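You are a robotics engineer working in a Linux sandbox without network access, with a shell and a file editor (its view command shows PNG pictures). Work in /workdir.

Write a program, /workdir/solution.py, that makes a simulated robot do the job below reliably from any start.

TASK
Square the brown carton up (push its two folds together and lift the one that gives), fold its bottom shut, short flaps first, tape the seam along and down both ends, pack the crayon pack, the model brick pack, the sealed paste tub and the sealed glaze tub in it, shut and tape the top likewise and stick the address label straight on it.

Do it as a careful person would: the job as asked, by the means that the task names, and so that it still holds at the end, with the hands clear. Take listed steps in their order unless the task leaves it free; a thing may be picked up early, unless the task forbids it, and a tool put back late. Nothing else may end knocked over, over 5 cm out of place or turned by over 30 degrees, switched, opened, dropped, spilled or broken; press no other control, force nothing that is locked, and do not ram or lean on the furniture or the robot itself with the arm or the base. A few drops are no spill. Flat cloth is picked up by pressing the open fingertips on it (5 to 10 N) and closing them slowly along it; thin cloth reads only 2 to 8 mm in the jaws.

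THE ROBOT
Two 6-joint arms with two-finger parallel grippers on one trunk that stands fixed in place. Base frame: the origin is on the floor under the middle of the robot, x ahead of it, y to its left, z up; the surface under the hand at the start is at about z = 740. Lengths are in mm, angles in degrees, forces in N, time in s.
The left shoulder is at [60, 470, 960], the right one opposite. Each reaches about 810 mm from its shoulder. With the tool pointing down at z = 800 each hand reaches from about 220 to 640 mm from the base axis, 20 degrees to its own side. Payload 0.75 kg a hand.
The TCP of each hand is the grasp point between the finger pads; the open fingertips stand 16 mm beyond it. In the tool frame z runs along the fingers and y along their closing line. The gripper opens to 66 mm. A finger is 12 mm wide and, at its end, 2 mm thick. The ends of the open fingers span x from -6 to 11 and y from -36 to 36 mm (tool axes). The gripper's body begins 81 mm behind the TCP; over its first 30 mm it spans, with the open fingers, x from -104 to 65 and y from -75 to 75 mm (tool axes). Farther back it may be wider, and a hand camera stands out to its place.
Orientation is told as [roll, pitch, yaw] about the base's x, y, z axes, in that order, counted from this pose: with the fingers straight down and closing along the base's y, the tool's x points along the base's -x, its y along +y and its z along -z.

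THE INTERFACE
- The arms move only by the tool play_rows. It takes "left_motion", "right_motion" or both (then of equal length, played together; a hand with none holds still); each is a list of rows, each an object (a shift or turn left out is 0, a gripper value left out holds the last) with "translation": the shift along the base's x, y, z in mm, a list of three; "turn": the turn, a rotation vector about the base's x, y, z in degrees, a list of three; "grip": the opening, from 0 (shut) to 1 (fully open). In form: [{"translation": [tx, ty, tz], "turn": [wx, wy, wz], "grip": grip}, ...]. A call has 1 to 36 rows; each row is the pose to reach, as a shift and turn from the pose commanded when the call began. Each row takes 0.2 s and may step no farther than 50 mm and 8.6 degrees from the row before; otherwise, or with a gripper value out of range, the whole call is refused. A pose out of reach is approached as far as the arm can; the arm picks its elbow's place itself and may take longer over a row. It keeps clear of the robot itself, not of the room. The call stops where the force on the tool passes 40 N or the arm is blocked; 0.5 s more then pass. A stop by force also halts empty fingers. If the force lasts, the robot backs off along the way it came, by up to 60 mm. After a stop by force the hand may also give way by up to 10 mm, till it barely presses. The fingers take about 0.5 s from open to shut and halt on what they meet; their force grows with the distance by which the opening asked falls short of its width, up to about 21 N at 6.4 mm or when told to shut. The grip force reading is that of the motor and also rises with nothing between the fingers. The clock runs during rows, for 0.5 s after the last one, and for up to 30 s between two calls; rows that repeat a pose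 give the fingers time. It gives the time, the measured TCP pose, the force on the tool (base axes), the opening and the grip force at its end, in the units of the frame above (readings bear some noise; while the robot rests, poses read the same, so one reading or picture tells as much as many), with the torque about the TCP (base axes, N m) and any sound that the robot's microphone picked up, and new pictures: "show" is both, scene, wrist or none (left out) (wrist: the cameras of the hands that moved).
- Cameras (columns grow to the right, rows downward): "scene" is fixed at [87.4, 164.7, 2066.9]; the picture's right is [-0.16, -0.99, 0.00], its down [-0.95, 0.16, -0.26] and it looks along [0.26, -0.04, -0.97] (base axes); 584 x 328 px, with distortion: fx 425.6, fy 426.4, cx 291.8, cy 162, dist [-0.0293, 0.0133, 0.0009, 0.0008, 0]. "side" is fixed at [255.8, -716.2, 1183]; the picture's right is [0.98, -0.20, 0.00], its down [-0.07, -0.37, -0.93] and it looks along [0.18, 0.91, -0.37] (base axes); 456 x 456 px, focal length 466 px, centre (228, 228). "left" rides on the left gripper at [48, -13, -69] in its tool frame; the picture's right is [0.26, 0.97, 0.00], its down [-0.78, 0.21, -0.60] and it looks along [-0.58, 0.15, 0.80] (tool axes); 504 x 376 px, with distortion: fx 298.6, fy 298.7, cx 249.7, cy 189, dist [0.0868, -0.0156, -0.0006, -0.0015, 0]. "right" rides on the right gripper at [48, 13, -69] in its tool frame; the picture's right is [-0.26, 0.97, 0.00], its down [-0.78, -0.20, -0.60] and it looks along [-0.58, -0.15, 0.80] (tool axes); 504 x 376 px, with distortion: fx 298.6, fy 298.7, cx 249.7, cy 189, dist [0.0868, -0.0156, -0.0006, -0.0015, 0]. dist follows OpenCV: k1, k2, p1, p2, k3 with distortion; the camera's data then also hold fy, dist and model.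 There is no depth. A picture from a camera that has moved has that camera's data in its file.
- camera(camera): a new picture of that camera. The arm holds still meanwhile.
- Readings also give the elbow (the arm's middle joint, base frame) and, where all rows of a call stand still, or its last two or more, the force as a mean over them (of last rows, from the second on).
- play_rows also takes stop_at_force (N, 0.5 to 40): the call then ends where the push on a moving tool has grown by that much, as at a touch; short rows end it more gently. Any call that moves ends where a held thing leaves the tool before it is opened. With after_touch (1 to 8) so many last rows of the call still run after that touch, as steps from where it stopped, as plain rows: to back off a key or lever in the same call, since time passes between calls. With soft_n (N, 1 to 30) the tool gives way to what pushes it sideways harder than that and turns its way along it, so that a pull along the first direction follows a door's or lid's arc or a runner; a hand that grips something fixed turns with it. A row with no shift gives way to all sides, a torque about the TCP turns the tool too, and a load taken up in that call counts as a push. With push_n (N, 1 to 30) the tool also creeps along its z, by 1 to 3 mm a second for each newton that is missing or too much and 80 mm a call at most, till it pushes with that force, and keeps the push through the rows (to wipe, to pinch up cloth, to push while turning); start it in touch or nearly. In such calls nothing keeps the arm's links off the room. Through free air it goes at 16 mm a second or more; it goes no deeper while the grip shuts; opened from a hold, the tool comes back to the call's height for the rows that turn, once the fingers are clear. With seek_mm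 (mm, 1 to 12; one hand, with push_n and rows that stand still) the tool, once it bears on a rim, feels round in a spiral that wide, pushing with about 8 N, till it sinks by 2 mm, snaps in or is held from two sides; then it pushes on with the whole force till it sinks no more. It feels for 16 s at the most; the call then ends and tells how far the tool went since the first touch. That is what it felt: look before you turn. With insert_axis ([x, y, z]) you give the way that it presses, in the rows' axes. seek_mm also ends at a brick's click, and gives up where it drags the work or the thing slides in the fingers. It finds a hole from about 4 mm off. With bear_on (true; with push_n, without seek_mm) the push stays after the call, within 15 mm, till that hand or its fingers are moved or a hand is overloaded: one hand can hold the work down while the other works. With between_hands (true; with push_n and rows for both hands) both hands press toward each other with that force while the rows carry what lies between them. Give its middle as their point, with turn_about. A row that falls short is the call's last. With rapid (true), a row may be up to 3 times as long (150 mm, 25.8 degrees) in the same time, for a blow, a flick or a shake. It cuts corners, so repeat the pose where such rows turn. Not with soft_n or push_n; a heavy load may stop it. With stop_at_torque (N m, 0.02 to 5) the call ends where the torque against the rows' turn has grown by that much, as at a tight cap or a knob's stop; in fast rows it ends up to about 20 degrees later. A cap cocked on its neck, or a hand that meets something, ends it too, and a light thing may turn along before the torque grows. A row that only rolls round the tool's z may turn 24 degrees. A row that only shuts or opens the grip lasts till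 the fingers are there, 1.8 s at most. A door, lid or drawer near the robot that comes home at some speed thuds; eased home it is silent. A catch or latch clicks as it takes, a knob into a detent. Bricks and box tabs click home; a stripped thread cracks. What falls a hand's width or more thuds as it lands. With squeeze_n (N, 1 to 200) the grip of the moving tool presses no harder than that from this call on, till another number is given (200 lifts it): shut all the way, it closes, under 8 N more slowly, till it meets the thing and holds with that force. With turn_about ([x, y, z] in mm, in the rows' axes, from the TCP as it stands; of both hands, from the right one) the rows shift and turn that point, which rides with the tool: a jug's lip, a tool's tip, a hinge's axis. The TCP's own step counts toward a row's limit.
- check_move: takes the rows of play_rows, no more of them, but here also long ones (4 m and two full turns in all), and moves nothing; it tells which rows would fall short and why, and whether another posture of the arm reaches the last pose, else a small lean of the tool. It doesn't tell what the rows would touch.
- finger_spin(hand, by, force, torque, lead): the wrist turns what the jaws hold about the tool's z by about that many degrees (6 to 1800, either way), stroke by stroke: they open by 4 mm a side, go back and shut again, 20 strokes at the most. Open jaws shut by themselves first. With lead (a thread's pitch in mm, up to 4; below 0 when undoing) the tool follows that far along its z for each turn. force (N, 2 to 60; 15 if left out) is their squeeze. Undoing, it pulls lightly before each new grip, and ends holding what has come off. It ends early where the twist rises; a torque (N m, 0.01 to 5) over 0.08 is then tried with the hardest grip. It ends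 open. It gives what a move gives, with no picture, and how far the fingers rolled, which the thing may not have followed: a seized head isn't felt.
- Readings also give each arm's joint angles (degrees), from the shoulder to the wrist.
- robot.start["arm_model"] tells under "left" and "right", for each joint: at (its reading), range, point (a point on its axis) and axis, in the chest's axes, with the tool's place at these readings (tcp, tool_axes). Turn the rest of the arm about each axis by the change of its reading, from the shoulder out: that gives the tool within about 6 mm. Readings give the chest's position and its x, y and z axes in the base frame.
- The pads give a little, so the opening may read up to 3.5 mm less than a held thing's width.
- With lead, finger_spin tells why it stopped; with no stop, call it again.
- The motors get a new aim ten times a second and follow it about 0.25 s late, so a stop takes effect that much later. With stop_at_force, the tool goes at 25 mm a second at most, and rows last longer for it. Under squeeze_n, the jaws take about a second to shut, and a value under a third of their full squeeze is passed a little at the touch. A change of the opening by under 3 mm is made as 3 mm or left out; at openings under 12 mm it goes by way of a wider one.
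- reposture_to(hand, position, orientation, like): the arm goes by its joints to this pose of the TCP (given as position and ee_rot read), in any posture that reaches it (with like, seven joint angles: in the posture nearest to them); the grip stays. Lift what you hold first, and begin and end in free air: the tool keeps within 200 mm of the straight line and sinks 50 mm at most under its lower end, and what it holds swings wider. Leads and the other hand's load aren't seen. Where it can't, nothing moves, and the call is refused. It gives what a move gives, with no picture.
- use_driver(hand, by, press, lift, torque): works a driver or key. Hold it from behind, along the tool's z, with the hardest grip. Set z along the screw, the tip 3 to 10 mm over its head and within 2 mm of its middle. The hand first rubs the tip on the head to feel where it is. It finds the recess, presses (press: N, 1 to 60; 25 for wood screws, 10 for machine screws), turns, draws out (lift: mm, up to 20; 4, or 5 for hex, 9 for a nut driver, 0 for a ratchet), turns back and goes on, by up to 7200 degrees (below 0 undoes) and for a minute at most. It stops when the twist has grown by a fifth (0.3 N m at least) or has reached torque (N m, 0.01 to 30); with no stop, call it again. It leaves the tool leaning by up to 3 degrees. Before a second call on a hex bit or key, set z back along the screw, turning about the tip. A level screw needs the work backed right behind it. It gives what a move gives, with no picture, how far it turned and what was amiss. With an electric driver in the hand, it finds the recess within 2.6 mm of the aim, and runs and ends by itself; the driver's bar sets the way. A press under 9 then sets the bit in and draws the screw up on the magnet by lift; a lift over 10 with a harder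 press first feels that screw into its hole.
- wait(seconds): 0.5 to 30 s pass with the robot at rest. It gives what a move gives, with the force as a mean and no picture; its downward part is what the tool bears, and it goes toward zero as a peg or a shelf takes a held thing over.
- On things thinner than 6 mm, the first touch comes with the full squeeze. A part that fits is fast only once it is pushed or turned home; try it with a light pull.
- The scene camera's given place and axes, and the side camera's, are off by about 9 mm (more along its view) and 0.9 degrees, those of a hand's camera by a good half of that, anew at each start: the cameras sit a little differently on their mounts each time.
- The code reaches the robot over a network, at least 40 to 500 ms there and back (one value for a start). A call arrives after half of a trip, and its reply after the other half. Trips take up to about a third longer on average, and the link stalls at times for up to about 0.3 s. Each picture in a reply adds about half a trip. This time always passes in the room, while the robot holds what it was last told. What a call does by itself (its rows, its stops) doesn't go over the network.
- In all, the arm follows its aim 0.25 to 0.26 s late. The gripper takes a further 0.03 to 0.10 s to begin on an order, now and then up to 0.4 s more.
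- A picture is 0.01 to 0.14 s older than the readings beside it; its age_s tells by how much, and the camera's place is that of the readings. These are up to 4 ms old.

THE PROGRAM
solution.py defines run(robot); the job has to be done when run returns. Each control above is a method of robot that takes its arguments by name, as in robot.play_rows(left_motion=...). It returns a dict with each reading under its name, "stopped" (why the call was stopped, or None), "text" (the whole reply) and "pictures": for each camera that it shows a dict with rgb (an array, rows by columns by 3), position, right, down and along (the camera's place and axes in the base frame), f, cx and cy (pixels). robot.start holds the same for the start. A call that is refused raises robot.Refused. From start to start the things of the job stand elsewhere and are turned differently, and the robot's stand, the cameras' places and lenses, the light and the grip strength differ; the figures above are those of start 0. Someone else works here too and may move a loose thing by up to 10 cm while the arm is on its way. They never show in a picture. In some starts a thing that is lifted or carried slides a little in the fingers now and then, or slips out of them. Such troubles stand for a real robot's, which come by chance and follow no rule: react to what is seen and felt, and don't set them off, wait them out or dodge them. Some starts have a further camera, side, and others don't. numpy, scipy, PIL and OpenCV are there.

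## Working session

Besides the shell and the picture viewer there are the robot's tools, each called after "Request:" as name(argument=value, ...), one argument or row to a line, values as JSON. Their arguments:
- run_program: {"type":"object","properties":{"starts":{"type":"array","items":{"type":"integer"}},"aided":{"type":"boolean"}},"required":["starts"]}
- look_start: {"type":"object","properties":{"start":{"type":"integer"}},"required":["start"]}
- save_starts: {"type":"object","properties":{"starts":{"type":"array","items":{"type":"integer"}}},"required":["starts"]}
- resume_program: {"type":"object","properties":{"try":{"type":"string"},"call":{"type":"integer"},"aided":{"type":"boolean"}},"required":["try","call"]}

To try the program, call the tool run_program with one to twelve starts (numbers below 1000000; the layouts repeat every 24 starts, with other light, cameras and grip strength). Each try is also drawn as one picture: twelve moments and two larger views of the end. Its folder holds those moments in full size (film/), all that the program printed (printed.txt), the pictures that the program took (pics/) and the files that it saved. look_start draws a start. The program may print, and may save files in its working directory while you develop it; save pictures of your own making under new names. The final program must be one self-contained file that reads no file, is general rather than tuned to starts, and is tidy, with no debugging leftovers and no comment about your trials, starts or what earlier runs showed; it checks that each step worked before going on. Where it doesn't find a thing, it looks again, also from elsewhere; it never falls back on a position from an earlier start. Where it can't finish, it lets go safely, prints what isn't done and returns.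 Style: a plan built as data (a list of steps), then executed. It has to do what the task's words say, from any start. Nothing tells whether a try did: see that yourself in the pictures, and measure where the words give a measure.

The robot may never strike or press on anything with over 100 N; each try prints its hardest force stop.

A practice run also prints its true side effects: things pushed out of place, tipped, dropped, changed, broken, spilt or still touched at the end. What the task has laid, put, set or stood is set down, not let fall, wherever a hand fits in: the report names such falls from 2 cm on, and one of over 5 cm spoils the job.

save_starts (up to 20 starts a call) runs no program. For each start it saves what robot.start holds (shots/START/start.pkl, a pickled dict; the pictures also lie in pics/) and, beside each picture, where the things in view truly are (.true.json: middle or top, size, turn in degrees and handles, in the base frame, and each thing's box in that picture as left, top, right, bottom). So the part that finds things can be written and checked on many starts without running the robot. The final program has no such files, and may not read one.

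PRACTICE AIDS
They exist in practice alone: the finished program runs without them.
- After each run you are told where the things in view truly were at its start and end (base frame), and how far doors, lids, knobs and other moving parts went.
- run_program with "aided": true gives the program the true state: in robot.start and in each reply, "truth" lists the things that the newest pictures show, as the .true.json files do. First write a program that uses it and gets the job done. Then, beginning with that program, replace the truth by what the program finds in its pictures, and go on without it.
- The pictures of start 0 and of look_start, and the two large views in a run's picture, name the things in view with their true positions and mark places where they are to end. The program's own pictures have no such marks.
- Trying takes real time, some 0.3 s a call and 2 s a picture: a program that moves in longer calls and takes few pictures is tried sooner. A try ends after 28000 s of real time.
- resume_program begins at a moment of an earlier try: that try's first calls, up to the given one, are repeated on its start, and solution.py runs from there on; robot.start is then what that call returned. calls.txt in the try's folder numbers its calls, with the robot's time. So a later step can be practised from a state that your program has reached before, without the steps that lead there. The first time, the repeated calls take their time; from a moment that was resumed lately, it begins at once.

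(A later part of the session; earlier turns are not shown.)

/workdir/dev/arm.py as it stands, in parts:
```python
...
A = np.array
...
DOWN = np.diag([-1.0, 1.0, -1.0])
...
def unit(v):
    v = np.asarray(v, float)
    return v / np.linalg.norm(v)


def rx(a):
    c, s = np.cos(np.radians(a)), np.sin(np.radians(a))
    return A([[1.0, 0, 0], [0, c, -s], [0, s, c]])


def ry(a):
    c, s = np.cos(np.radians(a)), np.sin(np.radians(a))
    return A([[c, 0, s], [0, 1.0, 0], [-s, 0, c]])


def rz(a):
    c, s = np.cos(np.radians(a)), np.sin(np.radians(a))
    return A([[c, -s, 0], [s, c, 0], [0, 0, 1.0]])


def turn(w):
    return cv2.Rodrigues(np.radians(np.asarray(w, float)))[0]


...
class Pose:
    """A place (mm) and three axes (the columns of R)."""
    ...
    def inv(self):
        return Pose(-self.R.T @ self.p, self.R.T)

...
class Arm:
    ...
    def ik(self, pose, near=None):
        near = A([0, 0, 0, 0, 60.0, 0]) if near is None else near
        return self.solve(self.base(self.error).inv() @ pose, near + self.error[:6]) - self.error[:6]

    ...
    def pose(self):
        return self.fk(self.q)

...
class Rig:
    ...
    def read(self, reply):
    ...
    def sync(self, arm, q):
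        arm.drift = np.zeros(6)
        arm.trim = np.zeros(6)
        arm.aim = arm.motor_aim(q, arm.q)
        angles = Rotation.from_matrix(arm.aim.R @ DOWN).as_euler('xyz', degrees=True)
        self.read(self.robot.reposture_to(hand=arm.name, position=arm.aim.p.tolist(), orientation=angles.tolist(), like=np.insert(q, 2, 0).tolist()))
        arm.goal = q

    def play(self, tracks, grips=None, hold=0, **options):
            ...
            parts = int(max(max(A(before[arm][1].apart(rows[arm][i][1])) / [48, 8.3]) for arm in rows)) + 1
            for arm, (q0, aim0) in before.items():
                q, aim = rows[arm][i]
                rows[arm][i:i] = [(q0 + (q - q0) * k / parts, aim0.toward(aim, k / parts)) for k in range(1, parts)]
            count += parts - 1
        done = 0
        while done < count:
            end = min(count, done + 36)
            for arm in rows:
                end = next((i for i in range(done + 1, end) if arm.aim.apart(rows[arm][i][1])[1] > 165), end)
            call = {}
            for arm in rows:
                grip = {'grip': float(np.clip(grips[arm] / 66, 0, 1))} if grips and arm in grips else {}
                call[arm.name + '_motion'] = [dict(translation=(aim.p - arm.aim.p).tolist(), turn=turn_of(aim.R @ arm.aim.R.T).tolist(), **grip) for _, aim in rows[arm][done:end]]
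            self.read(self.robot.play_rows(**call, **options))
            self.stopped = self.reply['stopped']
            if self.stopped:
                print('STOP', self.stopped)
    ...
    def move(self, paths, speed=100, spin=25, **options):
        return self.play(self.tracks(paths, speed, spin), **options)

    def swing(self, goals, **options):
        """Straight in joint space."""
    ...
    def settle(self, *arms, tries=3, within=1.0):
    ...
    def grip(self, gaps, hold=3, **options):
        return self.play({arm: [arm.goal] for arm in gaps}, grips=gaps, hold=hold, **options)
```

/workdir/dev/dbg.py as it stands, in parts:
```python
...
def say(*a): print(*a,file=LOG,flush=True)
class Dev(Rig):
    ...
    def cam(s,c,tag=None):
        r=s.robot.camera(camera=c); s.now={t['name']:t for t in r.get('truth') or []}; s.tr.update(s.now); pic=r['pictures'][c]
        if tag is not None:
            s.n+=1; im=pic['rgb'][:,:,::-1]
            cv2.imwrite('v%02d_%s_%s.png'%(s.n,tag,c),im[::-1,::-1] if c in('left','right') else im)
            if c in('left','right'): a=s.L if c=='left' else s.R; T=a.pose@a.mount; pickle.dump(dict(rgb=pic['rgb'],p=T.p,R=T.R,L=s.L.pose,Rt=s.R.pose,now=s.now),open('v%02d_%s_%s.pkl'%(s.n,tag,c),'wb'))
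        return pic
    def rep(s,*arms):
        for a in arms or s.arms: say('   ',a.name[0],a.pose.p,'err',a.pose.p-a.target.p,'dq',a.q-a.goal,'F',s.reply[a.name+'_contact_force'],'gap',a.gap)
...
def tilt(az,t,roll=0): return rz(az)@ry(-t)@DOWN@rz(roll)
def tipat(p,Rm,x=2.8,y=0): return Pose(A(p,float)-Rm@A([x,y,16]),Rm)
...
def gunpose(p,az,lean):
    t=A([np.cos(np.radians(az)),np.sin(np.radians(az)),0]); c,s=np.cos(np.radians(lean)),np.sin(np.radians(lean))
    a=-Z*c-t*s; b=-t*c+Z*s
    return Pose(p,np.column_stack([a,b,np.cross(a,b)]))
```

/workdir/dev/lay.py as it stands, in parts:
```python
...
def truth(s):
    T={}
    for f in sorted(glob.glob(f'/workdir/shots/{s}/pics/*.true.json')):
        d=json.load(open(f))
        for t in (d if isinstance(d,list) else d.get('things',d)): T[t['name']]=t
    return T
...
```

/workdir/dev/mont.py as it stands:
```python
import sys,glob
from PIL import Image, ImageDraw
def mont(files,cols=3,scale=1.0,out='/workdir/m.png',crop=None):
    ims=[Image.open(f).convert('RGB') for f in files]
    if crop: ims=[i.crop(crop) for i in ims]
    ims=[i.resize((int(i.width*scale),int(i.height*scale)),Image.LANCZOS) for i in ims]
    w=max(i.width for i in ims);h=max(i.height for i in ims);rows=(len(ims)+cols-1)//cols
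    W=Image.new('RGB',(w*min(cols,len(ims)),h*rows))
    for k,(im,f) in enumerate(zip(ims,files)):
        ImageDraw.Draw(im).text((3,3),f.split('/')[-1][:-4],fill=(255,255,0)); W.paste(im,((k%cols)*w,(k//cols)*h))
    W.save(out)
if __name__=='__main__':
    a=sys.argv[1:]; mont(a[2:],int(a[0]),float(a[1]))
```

View /workdir/m.png

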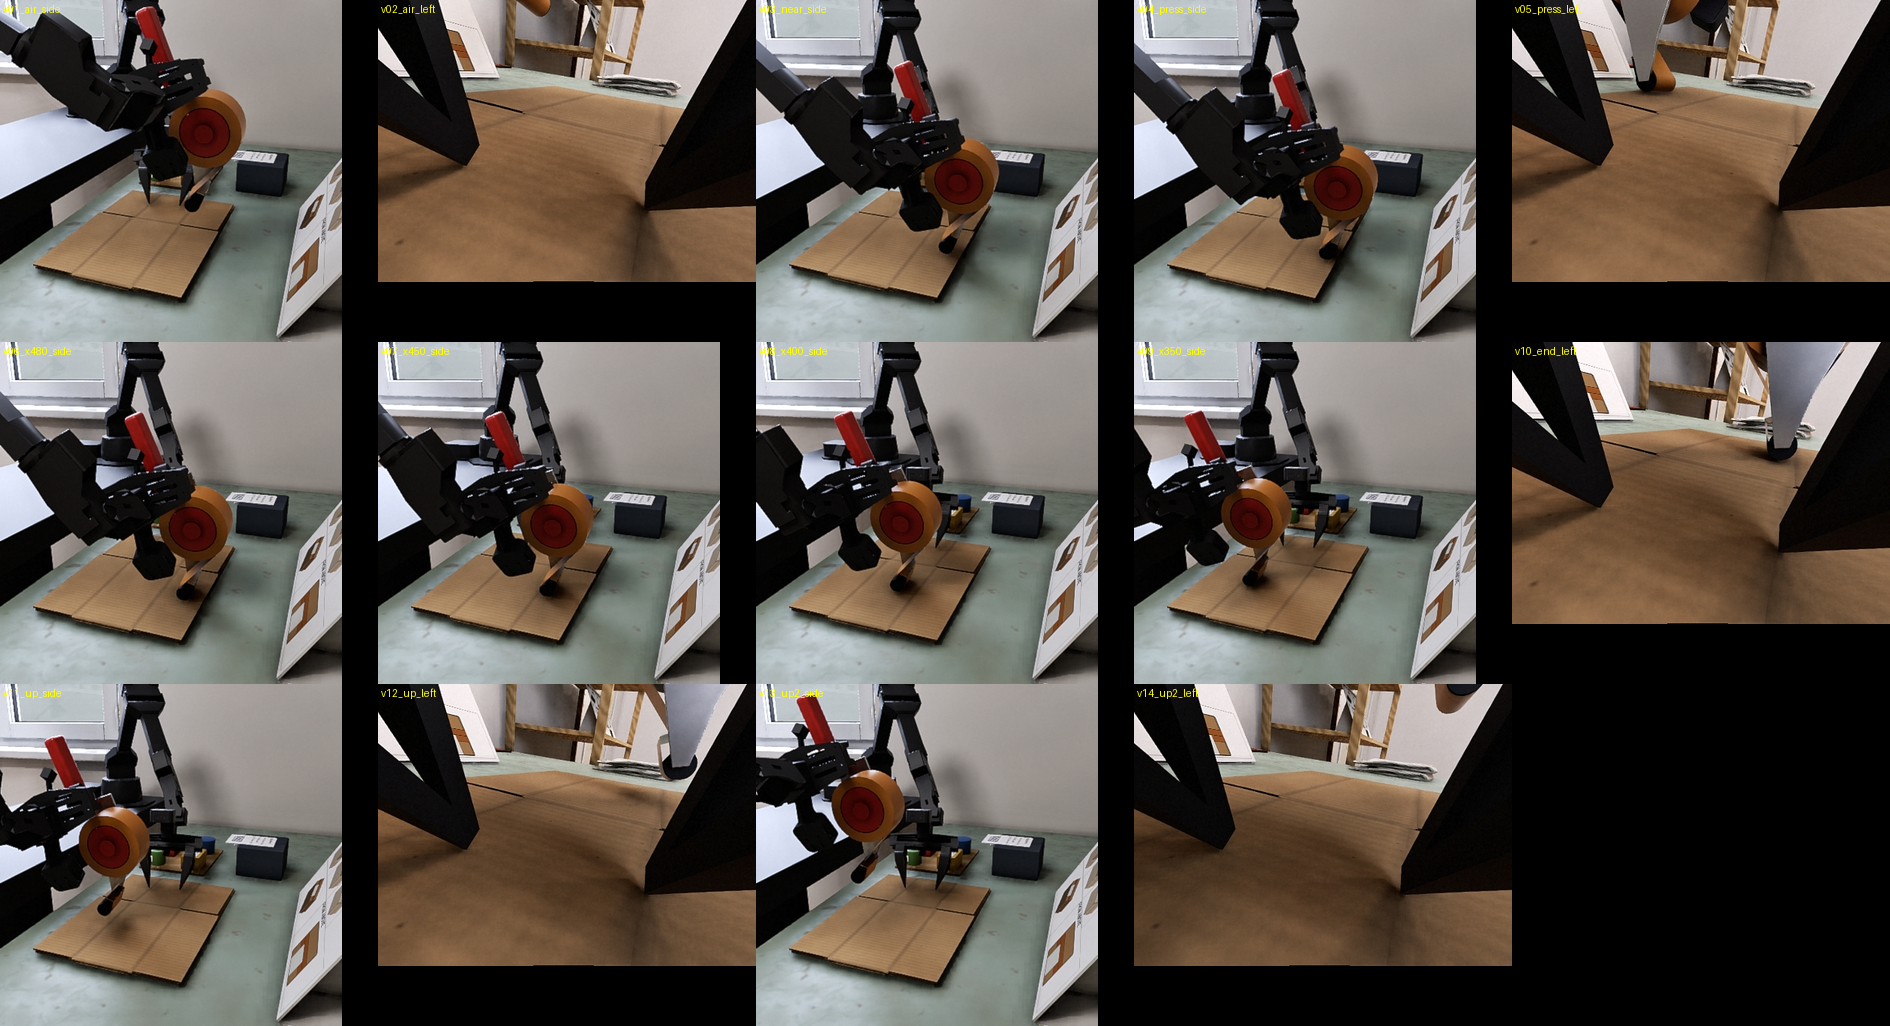

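```bash
cd /workdir; cat > solution.py <<'E'
import sys; sys.path.insert(0,'/workdir/dev')
from dbg import *
def run(robot):
    b=Dev(robot); L,R=b.arms
    G0=Pose([562.5,-445.5,769]); g=tipat([378,-412,744],DOWN); H=G0.inv()@g
    P=Pose([-194,33,0]); H=P@Pose(R=ry(-5.7))@P.inv()@H
    def gun(tag):
        b.cam('side',tag); t=b.now.get('red tape gun'); G=R.pose@H.inv()
        if t: say(tag,'centre err',A(t['centre'])-G(A([421,-395,769])-G0.p),'handle err',A(t['handles'][0])-G(A([327,-412,769])-G0.p),'roller',G.p,t['yaw'],t['tilt'],'F',b.reply['right_contact_force'],R.gap,[k for k in b.now if 'tape' in k],b.now.get('brown carton inside',{}).get('top'))
    b.sync(R,R.ik(g+[0,0,120])); b.sync(L,L.ik(tipat([380,30,900],tilt(-80,35))))
    b.move({R:g,L:tipat([380,30,746],tilt(-80,35),7)},speed=60); b.settle(R)
    b.grip({R:0},hold=4); R.load=(.3,H.inv()([-115,50,0]))
    b.move({R:g+[0,0,200]},speed=200)
    q=R.ik(gunpose([500,-160,850],180,20)@H,A([0,0,0,100,60,50])); say(q)
    b.swing({R:q})
    for y,z,lean in((-240,758,20),(-180,750,5),(-120,758,-25),(-230,756,50)):
        b.move({R:gunpose([470,y,790],180,lean)@H},speed=80)
        b.move({R:gunpose([470,y,z],180,lean)@H},speed=15,hold=5); gun('press%d'%lean)
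        b.move({R:gunpose([360,y,z],180,lean)@H},speed=25); gun('drawn')
        b.move({R:gunpose([350,y,810],180,lean)@H},speed=25); gun('up')
E
```

```text
(no output)
```

Request:
run_program(
  starts=[22],
  aided=true,
)

```text
start 22: the program ran to its end; ended at 81 s after 37 calls; force stops 0; side effects: carton left bottom is still touched; tape gun is still touched; picture: runs/018_start22/film.png
truly, at the start (base frame, mm): crayon pack middle [305.0, 290.0, 758.0], turned -90.0 degrees; brown carton inside top [350.0, -10.0, 818.0], turned -90.0 degrees; model brick pack middle [395.0, 200.0, 765.0], turned -90.0 degrees; sealed paste tub middle [395.0, 310.0, 768.0], turned -90.0 degrees; sealed glaze tub middle [305.0, 182.0, 767.0], turned -90.0 degrees; address label middle [529.0, 245.0, 815.0], turned -90.0 degrees; label feeder middle [555.0, 245.0, 777.0], turned -90.0 degrees; brown carton left bottom flap middle [310.0, 25.0, 748.0], turned to 0.0 degrees (shut 90.0, open 0.0); brown carton front bottom flap middle [306.0, -10.0, 742.0], turned to 0.0 degrees (shut 90.0, open 0.0); brown carton left wall middle [395.0, 25.0, 748.0], turned to 2.0 degrees (shut 90.0, open 0.0); order parts board middle [350.0, 250.0, 744.0], turned -90.0 degrees; brown carton back wall middle [395.0, -160.0, 751.0], turned to 178.0 degrees (shut 90.0, open 0.0); brown carton back bottom flap middle [306.0, -160.0, 751.0], turned to 0.0 degrees (shut 90.0, open 0.0); brown carton left top flap middle [480.0, 25.0, 748.0], turned to 0.0 degrees (shut 90.0, open 0.0); brown carton front top flap middle [484.0, -10.0, 742.0], turned to 0.0 degrees (shut 90.0, open 0.0); brown carton right bottom flap middle [310.0, -195.0, 744.0], turned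 to -0.0 degrees (shut 90.0, open 0.0)
truly, at the end (base frame, mm): crayon pack middle [305.0, 290.0, 758.0], turned -90.0 degrees; brown carton inside top [348.0, -15.0, 818.0], turned -94.0 degrees; model brick pack middle [395.0, 200.0, 765.0], turned -90.0 degrees; sealed paste tub middle [395.0, 310.0, 768.0], turned -90.0 degrees; sealed glaze tub middle [305.0, 182.0, 767.0], turned -90.0 degrees; address label middle [529.0, 245.0, 815.0], turned -90.0 degrees; brown carton left wall middle [395.0, 18.0, 748.0], turned to 2.0 degrees (shut 90.0, open 0.0); red tape gun middle [279.0, -234.0, 940.0], turned -4.0 degrees; brown carton left bottom flap middle [310.0, 23.0, 748.0], turned to 0.1 degrees (shut 90.0, open 0.0); brown carton front bottom flap middle [304.0, -12.0, 742.0], turned to 0.1 degrees (shut 90.0, open 0.0); brown carton left top flap middle [480.0, 12.0, 748.0], turned to 0.0 degrees (shut 90.0, open 0.0); brown carton front top flap middle [481.0, -23.0, 742.0], turned to 0.1 degrees (shut 90.0, open 0.0); brown carton back wall middle [383.0, -167.0, 751.0], turned to 178.0 degrees (shut 90.0, open 0.0); brown carton back bottom flap middle [294.0, -161.0, 751.0], turned to 0.0 degrees (shut 90.0, open 0.0); brown carton right bottom flap middle [296.0, -197.0, 744.0], turned to 0.0 degrees (shut 90.0, open 0.0); brown carton back top flap middle [472.0, -173.0, 751.0], turned to 0.5 degrees (shut 90.0, open 0.0)
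truly, parts that move: brown carton left bottom flap turns from 90 (shut) to 0 (open) degrees: 0 at the start, 0 to 0.1 on the way, 0.1 at the end; brown carton front bottom flap turns from 90 (shut) to 0 (open) degrees: 0 at the start, 0 to 0.1 on the way, 0.1 at the end; brown carton left wall turns from 90 (shut) to 0 (open) degrees: 2 at the start, 2 to 2 on the way, 2 at the end; brown carton back wall turns from 90 (shut) to 0 (open) degrees: 178 at the start, 178 to 178 on the way, 178 at the end; brown carton back bottom flap turns from 90 (shut) to 0 (open) degrees: 0 at the start, 0 to 0 on the way, 0 at the end; brown carton left top flap turns from 90 (shut) to 0 (open) degrees: 0 at the start, 0 to 0 on the way, 0 at the end; brown carton front top flap turns from 90 (shut) to 0 (open) degrees: 0 at the start, 0 to 0.1 on the way, 0.1 at the end; brown carton right bottom flap turns from 90 (shut) to 0 (open) degrees: -0 at the start, -0 to -0 on the way, 0 at the end
```

```bash
cd /workdir; D=$(ls -d runs/*start22|tail -1); cat $D/log.txt | cut -c1-250|head -40; rm m.png; python3 dev/mont.py 6 0.65 $D/v*.png
```

```text
[ 15.   21.7 101.7  99.2  71.7  39.4]
press20 centre err [ 0.1 -4.6  0.2] handle err [ 0.2  3.1 -0.7] roller [ 474.8 -237.9  764.6] -11.0 86 F [-1.6, -0.8, 6.8] 21.6 ['red tape gun'] [352.0, -13.0, 819.0]
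drawn centre err [ 0.2 -4.6 -0.3] handle err [ 0.4  2.1 -0.9] roller [ 372.4 -240.   765.2] -12.0 86 F [7.0, -0.5, -6.7] 21.6 ['red tape gun'] [353.0, -13.0, 818.0]
up centre err [ 0.8 -4.8 -0.7] handle err [ 0.5  2.4 -1.5] roller [ 351.3 -240.9  810.4] -14.0 85 F [7.7, 0.1, -10.6] 21.6 ['red tape gun'] [353.0, -13.0, 818.0]
press5 centre err [-0.4 -3.5 -2.9] handle err [-0.1  1.6 -3.3] roller [ 473.1 -174.5  767. ] -16.0 89 F [-5.6, -2.3, 11.3] 21.6 ['red tape gun'] [353.0, -13.0, 819.0]
drawn centre err [-0.4 -3.7 -3.5] handle err [-0.   0.5 -3.3] roller [ 379.3 -175.3  767.6] -8.0 89 F [6.3, 0.5, 5.8] 21.6 ['red tape gun'] [353.0, -13.0, 818.0]
up centre err [-0.9 -4.2 -2.8] handle err [-0.2  0.5 -4. ] roller [ 351.4 -179.8  810.6] -32.0 87 F [9.1, 2.3, -11.0] 21.6 ['red tape gun'] [353.0, -13.0, 818.0]
press-25 centre err [-2.7 -2.8 -2.3] handle err [-3.2  1.6 -2.9] roller [ 476.1 -118.8  767.4] -176.0 88 F [-11.5, -3.4, 2.2] 21.6 ['red tape gun'] [353.0, -13.0, 818.0]
drawn centre err [-1.8 -3.4 -2.5] handle err [-3.4  2.2 -2.5] roller [ 367.7 -117.7  769.3] -176.0 88 F [11.1, 2.3, -5.0] 21.6 ['red tape gun'] [348.0, -14.0, 818.0]
up centre err [-1.7 -3.7 -2.9] handle err [-3.1  1.9 -3.5] roller [ 354.2 -120.1  806.9] -172.0 87 F [10.4, 3.5, -11.7] 21.6 ['red tape gun'] [348.0, -15.0, 818.0]
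press50 centre err [ 2.6 -3.4 -0.7] handle err [ 2.4  0.5 -2.5] roller [ 480.8 -229.5  764.4] -4.0 88 F [-4.5, -1.4, 3.7] 21.6 ['red tape gun'] [348.0, -15.0, 818.0]
drawn centre err [ 2.8 -3.9 -0.6] handle err [ 3.  -0.1 -2.9] roller [ 372.4 -229.8  764.9] -4.0 89 F [4.2, -0.2, -9.4] 21.6 ['red tape gun'] [348.0, -15.0, 818.0]
up centre err [ 2.8 -4.5 -1.3] handle err [ 2.5  0.2 -2. ] roller [ 351.6 -230.2  811.3] -4.0 88 F [5.0, -0.3, -6.5] 21.6 ['red tape gun'] [348.0, -15.0, 818.0]
```

View /workdir/m.png

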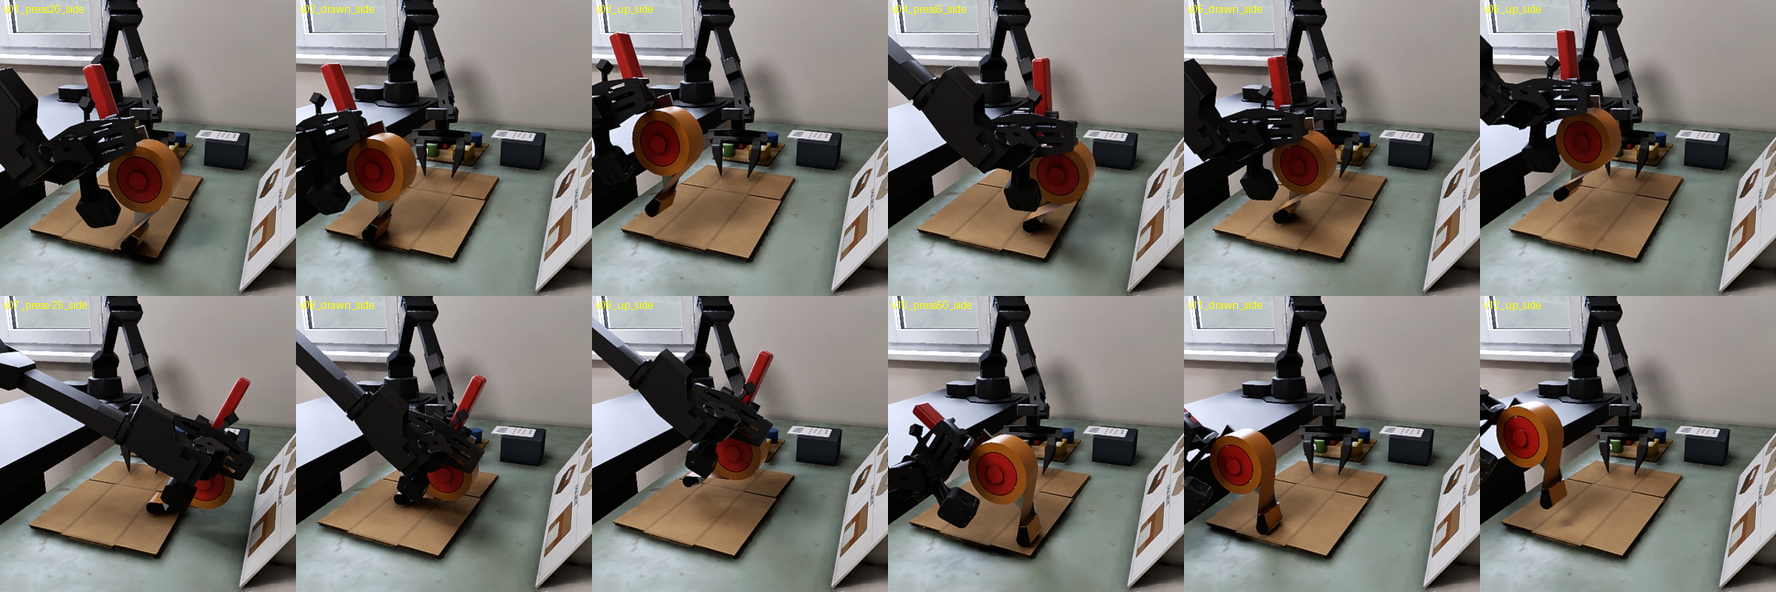

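```bash
cd /workdir
cat > dev/carton.py <<'E'
from arm import *

BOARD, FLAP = 3.3, 76.0
WALLS = {'left': (False, 1), 'right': (False, -1), 'back': (True, 1), 'front': (True, -1)}
ENDS = {'top': 1, 'bottom': -1}


class Carton:
    """Its frame lies in its middle: x along the long walls toward the left one, z toward the top."""

    def __init__(self, pose, opening=90.0, flaps=None):
        self.pose, self.opening = pose, opening
        self.flaps = dict(flaps or {(w, e): 0.0 for w in WALLS for e in ENDS})

    def wall(self, name):
        """The middle of its inner face; x along it, y outward, z toward the top."""
        long, side = WALLS[name]
        across = rz(180 - self.opening)[:, 0]
        if long:
            return self.pose @ Pose(side * 75 * across, rz(90 - 90 * side))
        return self.pose @ Pose(side * 110 * X, rz(90 - self.opening - 90 * side))

    def flap(self, name, end, angle=None):
        """The middle of its crease; x along the crease, y outward, z toward its free edge."""
        angle = self.flaps[name, end] if angle is None else angle
        height = 50.6 if WALLS[name][0] else 46.7
        return self.wall(name) @ Pose(R=ry(90 - 90 * ENDS[end])) @ Pose([0, BOARD / 2, height], rx(angle))
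E
cat >> dev/dbg.py <<'E'
from carton import *
def true_carton(now,prev):
    """least squares of the carton model on the truth of the newest pictures"""
    c=Carton(prev.pose,prev.opening,prev.flaps); obs=[]
    for n,t in now.items():
        w=n.split()[2:]
        if not n.startswith('brown carton') or 'now' not in t: continue
        if w[1]=='wall':
            c.opening=180-t['now'] if w[0]=='back' else t['now']; obs.append((w[0],None,t))
        else: c.flaps[w[0],w[1]]=t['now']; obs.append((w[0],w[1],t))
    if len(obs)<2: return c
    def res(x):
        c.pose=Pose(prev.pose.p+x[:3],turn(x[3:])@prev.pose.R); r=[]
        for w,e,t in obs:
            if e: F=c.flap(w,e); r+=[F([0,0,38])-t['centre'],F.p-t['pivot'],np.cross(F.R[:,0],t['axis'])*80]
            else: F=c.wall(w); r+=[F([0,1.65,0])-t['centre'],np.cross(F.R[:,2],t['axis'])*80]
        return np.concatenate(r)
    s=least_squares(res,np.zeros(6)); c.rms=np.sqrt((res(s.x)**2).mean()); return c
def flat0(): return Carton(Pose([395,-85,745.9],np.column_stack([Y,Z,X])),2.0)
def ct(b,tag,*cams):
    now={}
    for c in cams: b.cam(c,tag); now.update(b.now)
    b.box=c=true_carton(now,getattr(b,'box',None) or flat0())
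    say(tag,'t=%.0f'%b.reply['time'],'p',c.pose.p,'x',(c.pose.R[:,0]*100).round(),'z',(c.pose.R[:,2]*100).round(),'open %.1f'%c.opening,' '.join('%s%s=%.0f%s'%(w[0],e[0],v,'' if f'brown carton {w} {e} flap' in now else '?') for (w,e),v in c.flaps.items()),'rms %.1f'%getattr(c,'rms',-1))
    return c
Dev.ct=ct
def spat(p,az,t,roll=90,gap=66):
    """the lower finger's tip at p"""
    Rm=tilt(az,t,roll); s=-np.sign(Rm[2,1]); return tipat(p,Rm,2.8,s*(gap/2+2.8))
E
cat > solution.py <<'E'
import sys; sys.path.insert(0,'/workdir/dev')
from dbg import *
def run(robot):
    b=Dev(robot); L,R=b.arms
    RD=tilt(45,10)
    b.sync(R,R.ik(tipat([395,-85,800],RD,7.7))); b.move({R:tipat([395,-85,746],RD,7.7)},speed=40)
    b.move({R:tipat([455,-85,746],RD,7.7)},speed=40); b.move({R:R.target+[0,0,100]}); c=b.ct('drag','side','scene')
    pin=c.flap('front','bottom')([0,0,76]); u=c.pose.R[:,2]; v=c.pose.R[:,0]; pin=pin-v*25; pin[2]=0
    cor=c.flap('right','bottom')([0,0,76])-v*71.6; cor[2]=0; d=unit([1,1,0]); say(pin,cor)
    PL=lambda s,z:spat(pin+u*s+Z*z,-15,45,-90); PR=lambda s,z:spat(cor+d*s+Z*z,45,45,90)
    say(L.ik(PL(-8,745)),R.ik(PR(-8,745)))
    b.sync(L,L.ik(PL(-8,830))); b.sync(R,R.ik(PR(-8,830)))
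    b.move({L:PL(-8,760),R:PR(-8,760)}); b.move({L:PL(-8,744),R:PR(-8,737)},speed=25); b.rep(); b.ct('down','side','left','right')
    b.move({L:PL(4,744)},speed=15); b.move({L:PL(4,735)},speed=15); b.rep(); b.ct('pin','side','left')
    b.move({R:PR(15,738)},speed=15); b.rep(); b.ct('in','side','right')
    for z in(750,765,780):
        b.move({R:PR(20,z)},speed=15); b.rep(); b.ct('z%d'%z,'side')
    b.cam('left','top'); b.cam('right','top')
    b.move({R:PR(-20,780)},speed=25); b.ct('rel','side')
    b.read(robot.wait(seconds=5)); b.ct('wait','side')
E
cd tmp; python3 - <<'E'
import sys; sys.path.insert(0,'/workdir/dev')
from dbg import *
from lay import truth
c=true_carton(truth(22),flat0()); print(c.pose.p,c.pose.R,c.rms)
L,R=Arm('left'),Arm('right')
for r in(90,-90): print(L.ik(spat([330,-35,745],-15,45,r)),R.ik(spat([330,-267,745],45,45,r)),tilt(0,45,r)[:,0])
E
```

```text
[394.9 -85.  746.3] [[ 0.  0.  1.]
 [ 1. -0. -0.]
 [ 0.  1. -0.]] 0.21277775423207182
[ 72.9  48.7  80.7 -62.8  42.3  13.5] [ 31.4  21.  149.5 -16.5 -35.8  93.8] [-0.  1. -0.]
[ 72.5  47.9  82.2 116.3 -41.7  14.5] [ 32.9  20.9 149.7 -14.7 -35.9 -86.6] [-0. -1. -0.]
```

```bash
cd /workdir; sed -i 's/-15,45,-90)/-15,45,90)/' solution.py; cat > dev/show.sh <<'E'
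#!/bin/bash
# show.sh cols scale [glob]
cd /workdir; D=$(ls -d runs/*start*|sort -V|tail -1); cut -c1-230 $D/log.txt | tail -${N:-50}; rm -f m.png; python3 dev/mont.py $1 $2 $D/${3:-v*.png} 2>/dev/null
E
chmod +x dev/show.sh
```

```text
(no output)
```

Request:
run_program(
  starts=[22],
  aided=true,
)

```text
start 22: the program ran to its end; ended at 36 s after 32 calls; force stops 1, the hardest at 55 N; side effects: carton front bottom is still touched; picture: runs/019_start22/film.png
truly, at the start (base frame, mm): crayon pack middle [305.0, 290.0, 758.0], turned -90.0 degrees; brown carton inside top [350.0, -10.0, 818.0], turned -90.0 degrees; model brick pack middle [395.0, 200.0, 765.0], turned -90.0 degrees; sealed paste tub middle [395.0, 310.0, 768.0], turned -90.0 degrees; sealed glaze tub middle [305.0, 182.0, 767.0], turned -90.0 degrees; address label middle [529.0, 245.0, 815.0], turned -90.0 degrees; label feeder middle [555.0, 245.0, 777.0], turned -90.0 degrees; brown carton left bottom flap middle [310.0, 25.0, 748.0], turned to 0.0 degrees (shut 90.0, open 0.0); brown carton front bottom flap middle [306.0, -10.0, 742.0], turned to 0.0 degrees (shut 90.0, open 0.0); brown carton left wall middle [395.0, 25.0, 748.0], turned to 2.0 degrees (shut 90.0, open 0.0); order parts board middle [350.0, 250.0, 744.0], turned -90.0 degrees; brown carton back wall middle [395.0, -160.0, 751.0], turned to 178.0 degrees (shut 90.0, open 0.0); brown carton back bottom flap middle [306.0, -160.0, 751.0], turned to 0.0 degrees (shut 90.0, open 0.0); brown carton left top flap middle [480.0, 25.0, 748.0], turned to 0.0 degrees (shut 90.0, open 0.0); brown carton front top flap middle [484.0, -10.0, 742.0], turned to 0.0 degrees (shut 90.0, open 0.0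); brown carton right bottom flap middle [310.0, -195.0, 744.0], turned to -0.0 degrees (shut 90.0, open 0.0)
truly, at the end (base frame, mm): brown carton middle [457.0, 5.0, 742.0], turned -86.0 degrees; crayon pack middle [305.0, 290.0, 758.0], turned -90.0 degrees; brown carton inside top [412.0, 1.0, 819.0], turned -86.0 degrees; model brick pack middle [395.0, 200.0, 765.0], turned -90.0 degrees; sealed paste tub middle [395.0, 310.0, 768.0], turned -90.0 degrees; sealed glaze tub middle [305.0, 182.0, 767.0], turned -90.0 degrees; address label middle [529.0, 245.0, 815.0], turned -90.0 degrees; brown carton front bottom flap middle [368.0, -2.0, 742.0], turned to -0.1 degrees (shut 90.0, open 0.0); brown carton left bottom flap middle [369.0, 33.0, 748.0], turned to 0.3 degrees (shut 90.0, open 0.0); brown carton back bottom flap middle [380.0, -152.0, 752.0], turned to -1.3 degrees (shut 90.0, open 0.0); brown carton right bottom flap middle [387.0, -186.0, 745.0], turned to 0.5 degrees (shut 90.0, open 0.0); brown carton left wall middle [454.0, 40.0, 748.0], turned to 2.0 degrees (shut 90.0, open 0.0); brown carton back wall middle [468.0, -145.0, 751.0], turned to 178.0 degrees (shut 90.0, open 0.0); red tape gun middle [421.0, -395.0, 769.0], turned 0.0 degrees; brown carton right wall middle [471.0, -180.0, 744.0], turned to 2.0 degrees (shut 90.0, open 0.0); brown carton front top flap middle [545.0, 12.0, 742.0], turned to 0.1 degrees (shut 90.0, open 0.0)
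truly, parts that move: brown carton left bottom flap turns from 90 (shut) to 0 (open) degrees: 0 at the start, 0 to 0.3 on the way, 0.3 at the end; brown carton front bottom flap turns from 90 (shut) to 0 (open) degrees: 0 at the start, -0.2 to 0 on the way, -0.1 at the end; brown carton left wall turns from 90 (shut) to 0 (open) degrees: 2 at the start, 2 to 3.4 on the way, 2 at the end; brown carton back wall turns from 90 (shut) to 0 (open) degrees: 178 at the start, 176.6 to 178 on the way, 178 at the end; brown carton back bottom flap turns from 90 (shut) to 0 (open) degrees: 0 at the start, -1.3 to 0 on the way, -1.3 at the end; brown carton left top flap turns from 90 (shut) to 0 (open) degrees: 0 at the start, 0 to 0 on the way, 0 at the end; brown carton front top flap turns from 90 (shut) to 0 (open) degrees: 0 at the start, 0 to 0.1 on the way, 0.1 at the end; brown carton right bottom flap turns from 90 (shut) to 0 (open) degrees: -0 at the start, -0 to 0.5 on the way, 0.5 at the end
STOP stopped in row 4 (right hand): the force on the tool passed its limit at 55 N (the readings are from after the stop); the commanded pose is now the measured one
```

```bash
cd /workdir; dev/show.sh 6 0.6
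```

```text
drag t=8 p [452.1 -80.  746.3] x [ -2. 100.   0.] z [100.   2.  -0.] open 2.0 lt=0 lb=0 rt=-0 rb=0? bt=0 bb=0 ft=0 fb=0 rms 0.3
[324.7 -32.1   0. ] [ 332.3 -263.7    0. ]
[ 73.6  48.4  81.2 -65.8  46.2  13.3] [ 29.6  20.3 151.  -13.6 -37.4  96.7]
    l [328.9 -41.3 782.2] err [-0.5 -2.7  1.6] dq [ 0.1  0.1 -0.7  0.7  0.2 -0.6] F [-3.1, 9.2, 4.1] gap 66.0
    r [ 337.6 -261.7  775.1] err [-1.  -0.3  1.5] dq [-0.1 -0.4  0.2 -0.5  0.2  0.5] F [-11.7, -10.5, 26.6] gap 65.3
down t=15 p [452.  -80.  746.2] x [ -2. 100.   0.] z [100.   2.  -0.] open 2.0 lt=0? lb=0 rt=-0 rb=-0 bt=0? bb=0 ft=0 fb=0 rms 0.3
    l [342.3 -42.  778.7] err [ 0.9 -3.6  7.1] dq [ 0.  -0.5 -0.3 -0.1 -0.  -0.2] F [-3.4, 5.1, 6.6] gap 65.8
    r [ 337.5 -261.7  775. ] err [-1.1 -0.3  1.4] dq [-0.  -0.4  0.3 -0.2 -0.1  0.3] F [-12.1, -8.7, 25.0] gap 65.1
pin t=19 p [455.  -82.1 746.2] x [ -1. 100.   0.] z [100.   1.  -0.] open 2.0 lt=0? lb=0 rt=-0? rb=-0 bt=0? bb=0 ft=0 fb=-0 rms 0.3
    l [342.3 -42.4 778.6] err [ 0.9 -4.   6.9] dq [ 0.1 -0.5 -0.3 -0.5 -0.   0.1] F [0.5, -1.7, 0.6] gap 65.8
    r [ 337.8 -261.4  775.4] err [0. 0. 0.] dq [0. 0. 0. 0. 0. 0.] F [-1.4, -1.1, 6.2] gap 66.0
in t=20 p [455.  -82.1 746.2] x [ -1. 100.   0.] z [100.   1.  -0.] open 2.0 lt=0? lb=0 rt=-0? rb=-0 bt=0? bb=0 ft=0 fb=-0 rms 0.3
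    l [344.7 -41.  778.9] err [ 3.3 -2.6  7.2] dq [-0.2 -0.5 -0.2 -0.5 -0.1  0.1] F [0.5, -0.5, -0.8] gap 65.8
    r [ 357.2 -243.4  784.6] err [-1.1 -1.8 -2. ] dq [-0.   0.2  0.2  0.4  0.1 -0.4] F [-1.0, -1.8, -9.6] gap 66.0
z750 t=23 p [461.8 -70.8 748.1] x [ -7. 100.   0.] z [100.   7.  -0.] open 3.3 lt=0? lb=0 rt=-0? rb=0 bt=0? bb=-1 ft=0 fb=-0 rms 0.2
    l [344.7 -41.  778.9] err [ 3.3 -2.6  7.2] dq [-0.2 -0.5 -0.2 -0.5 -0.1  0.1] F [0.1, 0.0, 0.2] gap 66.0
    r [ 357.4 -242.1  799.8] err [-1.  -0.5 -1.8] dq [ 0.2  0.3  0.1  0.6 -0.  -0.6] F [4.6, 2.5, -10.0] gap 66.0
z765 t=25 p [462.4 -69.9 746.3] x [ -8. 100.   0.] z [100.   8.  -0.] open 2.0 lt=0? lb=0 rt=-0? rb=0 bt=0? bb=-1 ft=0 fb=-0 rms 0.2
    l [344.6 -41.1 778.9] err [ 3.2 -2.7  7.2] dq [-0.2 -0.5 -0.3 -0.5 -0.1  0. ] F [0.9, 0.3, -0.1] gap 66.0
    r [ 357.2 -241.8  815.1] err [-1.2 -0.2 -1.5] dq [ 0.2  0.1  0.1  0.5  0.1 -0.4] F [4.7, 3.2, -9.1] gap 66.0
z780 t=27 p [462.4 -69.9 746.3] x [ -8. 100.   0.] z [100.   8.  -0.] open 2.0 lt=0? lb=0 rt=-0? rb=0 bt=0? bb=-1 ft=0 fb=-0 rms 0.2
rel t=30 p [462.4 -69.9 746.3] x [ -8. 100.   0.] z [100.   8.  -0.] open 2.0 lt=0? lb=0 rt=-0? rb=0 bt=0? bb=-1 ft=0 fb=-0 rms 0.2
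wait t=36 p [462.4 -69.9 746.3] x [ -8. 100.   0.] z [100.   8.  -0.] open 2.0 lt=0? lb=0 rt=-0? rb=0 bt=0? bb=-1 ft=0 fb=-0 rms 0.2
```

View /workdir/m.png

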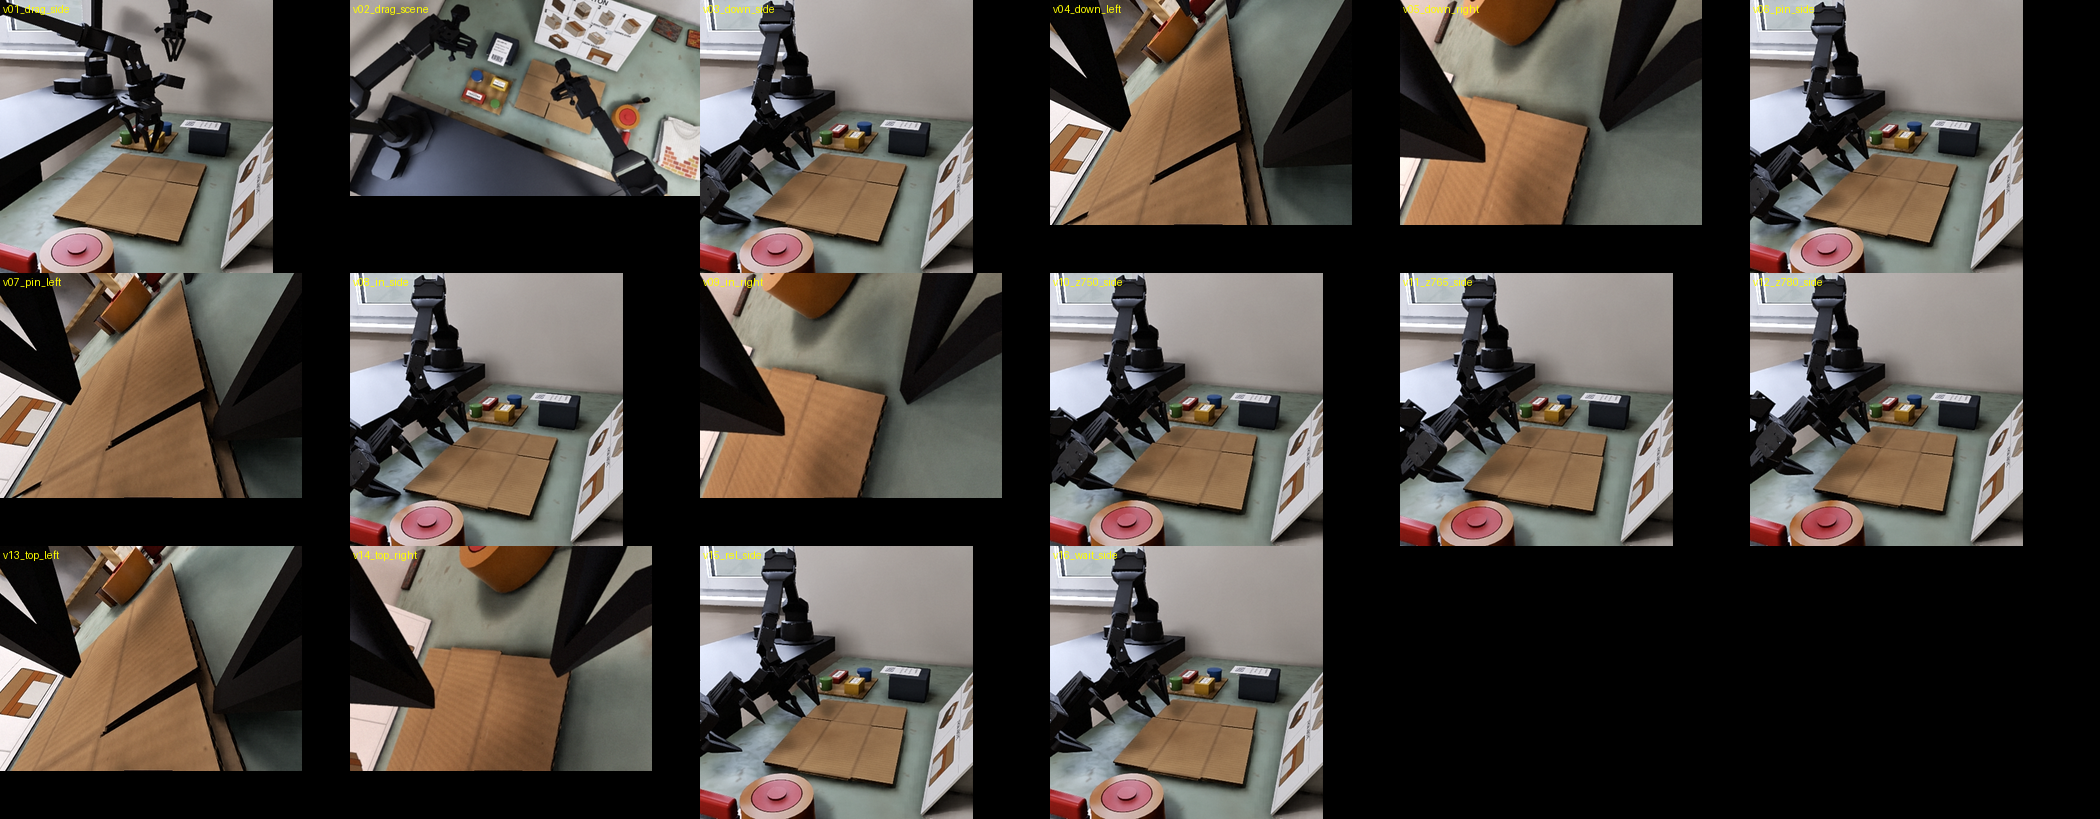

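```bash
cd /workdir
python3 - <<'E'
s=open('dev/arm.py').read()
s=s.replace("""                for arm in rows:
                    arm.goal, arm.drift = arm.q, np.zeros(6)""","""                for arm in self.arms if 'measured one' in self.stopped else rows:
                    arm.goal, arm.drift = arm.q, np.zeros(6)""")
open('dev/arm.py','w').write(s)
E
cat > solution.py <<'E'
import sys; sys.path.insert(0,'/workdir/dev')
from dbg import *
def run(robot):
    b=Dev(robot); L,R=b.arms
    RD=tilt(45,10)
    b.sync(R,R.ik(tipat([395,-85,800],RD,7.7))); b.move({R:tipat([395,-85,746],RD,7.7)},speed=40)
    b.move({R:tipat([455,-85,746],RD,7.7)},speed=40); b.move({R:R.target+[0,0,100]}); c=b.ct('drag','side','scene')
    pin=c.flap('front','bottom')([0,0,76]); u=c.pose.R[:,2]; v=c.pose.R[:,0]; pin=pin-v*25; pin[2]=0
    B=c.wall('front').p-v*110-u*100
    PL=lambda s,z:spat(pin+u*s+Z*z,-10,40,90,0)
    def PR(th,s,under=3.3):
        d=-v*np.cos(np.radians(th))+Z*np.sin(np.radians(th)); n=-v*np.sin(np.radians(th))-Z*np.cos(np.radians(th))
        return spat(B+d*(146.6-s)+n*under,65,40,90)
    b.sync(L,L.ik(PL(-8,830))); b.sync(R,R.ik(PR(2,-10)+[0,0,80]))
    b.move({L:PL(-8,760),R:PR(2,-10)+[0,0,15]},grips={L:0}); b.move({L:PL(-8,744),R:PR(2,-10,7.5)},speed=25); b.rep(); b.ct('down','side','left','right')
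    b.move({L:PL(2,744)},speed=15); b.move({L:PL(2,735)},speed=15); b.rep(); b.ct('pin','side','left')
    b.move({R:PR(2,10,7.5)},speed=15); b.rep(); b.ct('in','side','right')
    for th in(6,12,20,30):
        b.move({R:PR(th,12,7.5)},speed=20); b.rep(); b.ct('th%d'%th,'side')
    b.move({R:PR(25,-30,7.5)},speed=25); b.ct('rel','side')
    b.read(robot.wait(seconds=5)); b.ct('wait','side')
E
```

```text
(no output)
```

Request:
run_program(
  starts=[22],
  aided=true,
)

```text
start 22: the program ran to its end; ended at 36 s after 32 calls; force stops 0; side effects: carton front bottom is still touched; picture: runs/020_start22/film.png
truly, at the start (base frame, mm): crayon pack middle [305.0, 290.0, 758.0], turned -90.0 degrees; brown carton inside top [350.0, -10.0, 818.0], turned -90.0 degrees; model brick pack middle [395.0, 200.0, 765.0], turned -90.0 degrees; sealed paste tub middle [395.0, 310.0, 768.0], turned -90.0 degrees; sealed glaze tub middle [305.0, 182.0, 767.0], turned -90.0 degrees; address label middle [529.0, 245.0, 815.0], turned -90.0 degrees; label feeder middle [555.0, 245.0, 777.0], turned -90.0 degrees; brown carton left bottom flap middle [310.0, 25.0, 748.0], turned to 0.0 degrees (shut 90.0, open 0.0); brown carton front bottom flap middle [306.0, -10.0, 742.0], turned to 0.0 degrees (shut 90.0, open 0.0); brown carton left wall middle [395.0, 25.0, 748.0], turned to 2.0 degrees (shut 90.0, open 0.0); order parts board middle [350.0, 250.0, 744.0], turned -90.0 degrees; brown carton back wall middle [395.0, -160.0, 751.0], turned to 178.0 degrees (shut 90.0, open 0.0); brown carton back bottom flap middle [306.0, -160.0, 751.0], turned to 0.0 degrees (shut 90.0, open 0.0); brown carton left top flap middle [480.0, 25.0, 748.0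], turned to 0.0 degrees (shut 90.0, open 0.0); brown carton front top flap middle [484.0, -10.0, 742.0], turned to 0.0 degrees (shut 90.0, open 0.0); brown carton right bottom flap middle [310.0, -195.0, 744.0], turned to -0.0 degrees (shut 90.0, open 0.0)
truly, at the end (base frame, mm): brown carton middle [443.0, -2.0, 742.0], turned -86.0 degrees; crayon pack middle [305.0, 290.0, 758.0], turned -90.0 degrees; brown carton inside top [399.0, -5.0, 819.0], turned -86.0 degrees; model brick pack middle [395.0, 200.0, 765.0], turned -90.0 degrees; sealed paste tub middle [395.0, 310.0, 768.0], turned -90.0 degrees; sealed glaze tub middle [305.0, 182.0, 767.0], turned -90.0 degrees; address label middle [529.0, 245.0, 815.0], turned -90.0 degrees; brown carton front bottom flap middle [354.0, -8.0, 742.0], turned to -0.1 degrees (shut 90.0, open 0.0); brown carton left bottom flap middle [356.0, 28.0, 752.0], turned to 0.1 degrees (shut 90.0, open 0.0); brown carton right bottom flap middle [370.0, -192.0, 749.0], turned to 1.0 degrees (shut 90.0, open 0.0); brown carton back bottom flap middle [364.0, -157.0, 759.0], turned to -1.2 degrees (shut 90.0, open 0.0); brown carton left wall middle [441.0, 33.0, 752.0], turned to 4.8 degrees (shut 90.0, open 0.0); brown carton right wall middle [455.0, -187.0, 748.0], turned to 4.8 degrees (shut 90.0, open 0.0); red tape gun middle [421.0, -395.0, 769.0], turned 0.0 degrees; brown carton back wall middle [453.0, -151.0, 758.0], turned to 175.2 degrees (shut 90.0, open 0.0); brown carton right top flap middle [540.0, -181.0, 748.0], turned to -0.0 degrees (shut 90.0, open 0.0)
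truly, parts that move: brown carton left bottom flap turns from 90 (shut) to 0 (open) degrees: 0 at the start, 0 to 0.1 on the way, 0.1 at the end; brown carton front bottom flap turns from 90 (shut) to 0 (open) degrees: 0 at the start, -0.1 to 0.1 on the way, -0.1 at the end; brown carton left wall turns from 90 (shut) to 0 (open) degrees: 2 at the start, 2 to 28 on the way, 4.8 at the end; brown carton back wall turns from 90 (shut) to 0 (open) degrees: 178 at the start, 152 to 178 on the way, 175.2 at the end; brown carton back bottom flap turns from 90 (shut) to 0 (open) degrees: 0 at the start, -1.2 to 0 on the way, -1.2 at the end; brown carton left top flap turns from 90 (shut) to 0 (open) degrees: 0 at the start, 0 to 0 on the way, 0 at the end; brown carton front top flap turns from 90 (shut) to 0 (open) degrees: 0 at the start, 0 to 0.1 on the way, 0.1 at the end; brown carton right bottom flap turns from 90 (shut) to 0 (open) degrees: -0 at the start, -0.1 to 2.9 on the way, 1 at the end
```

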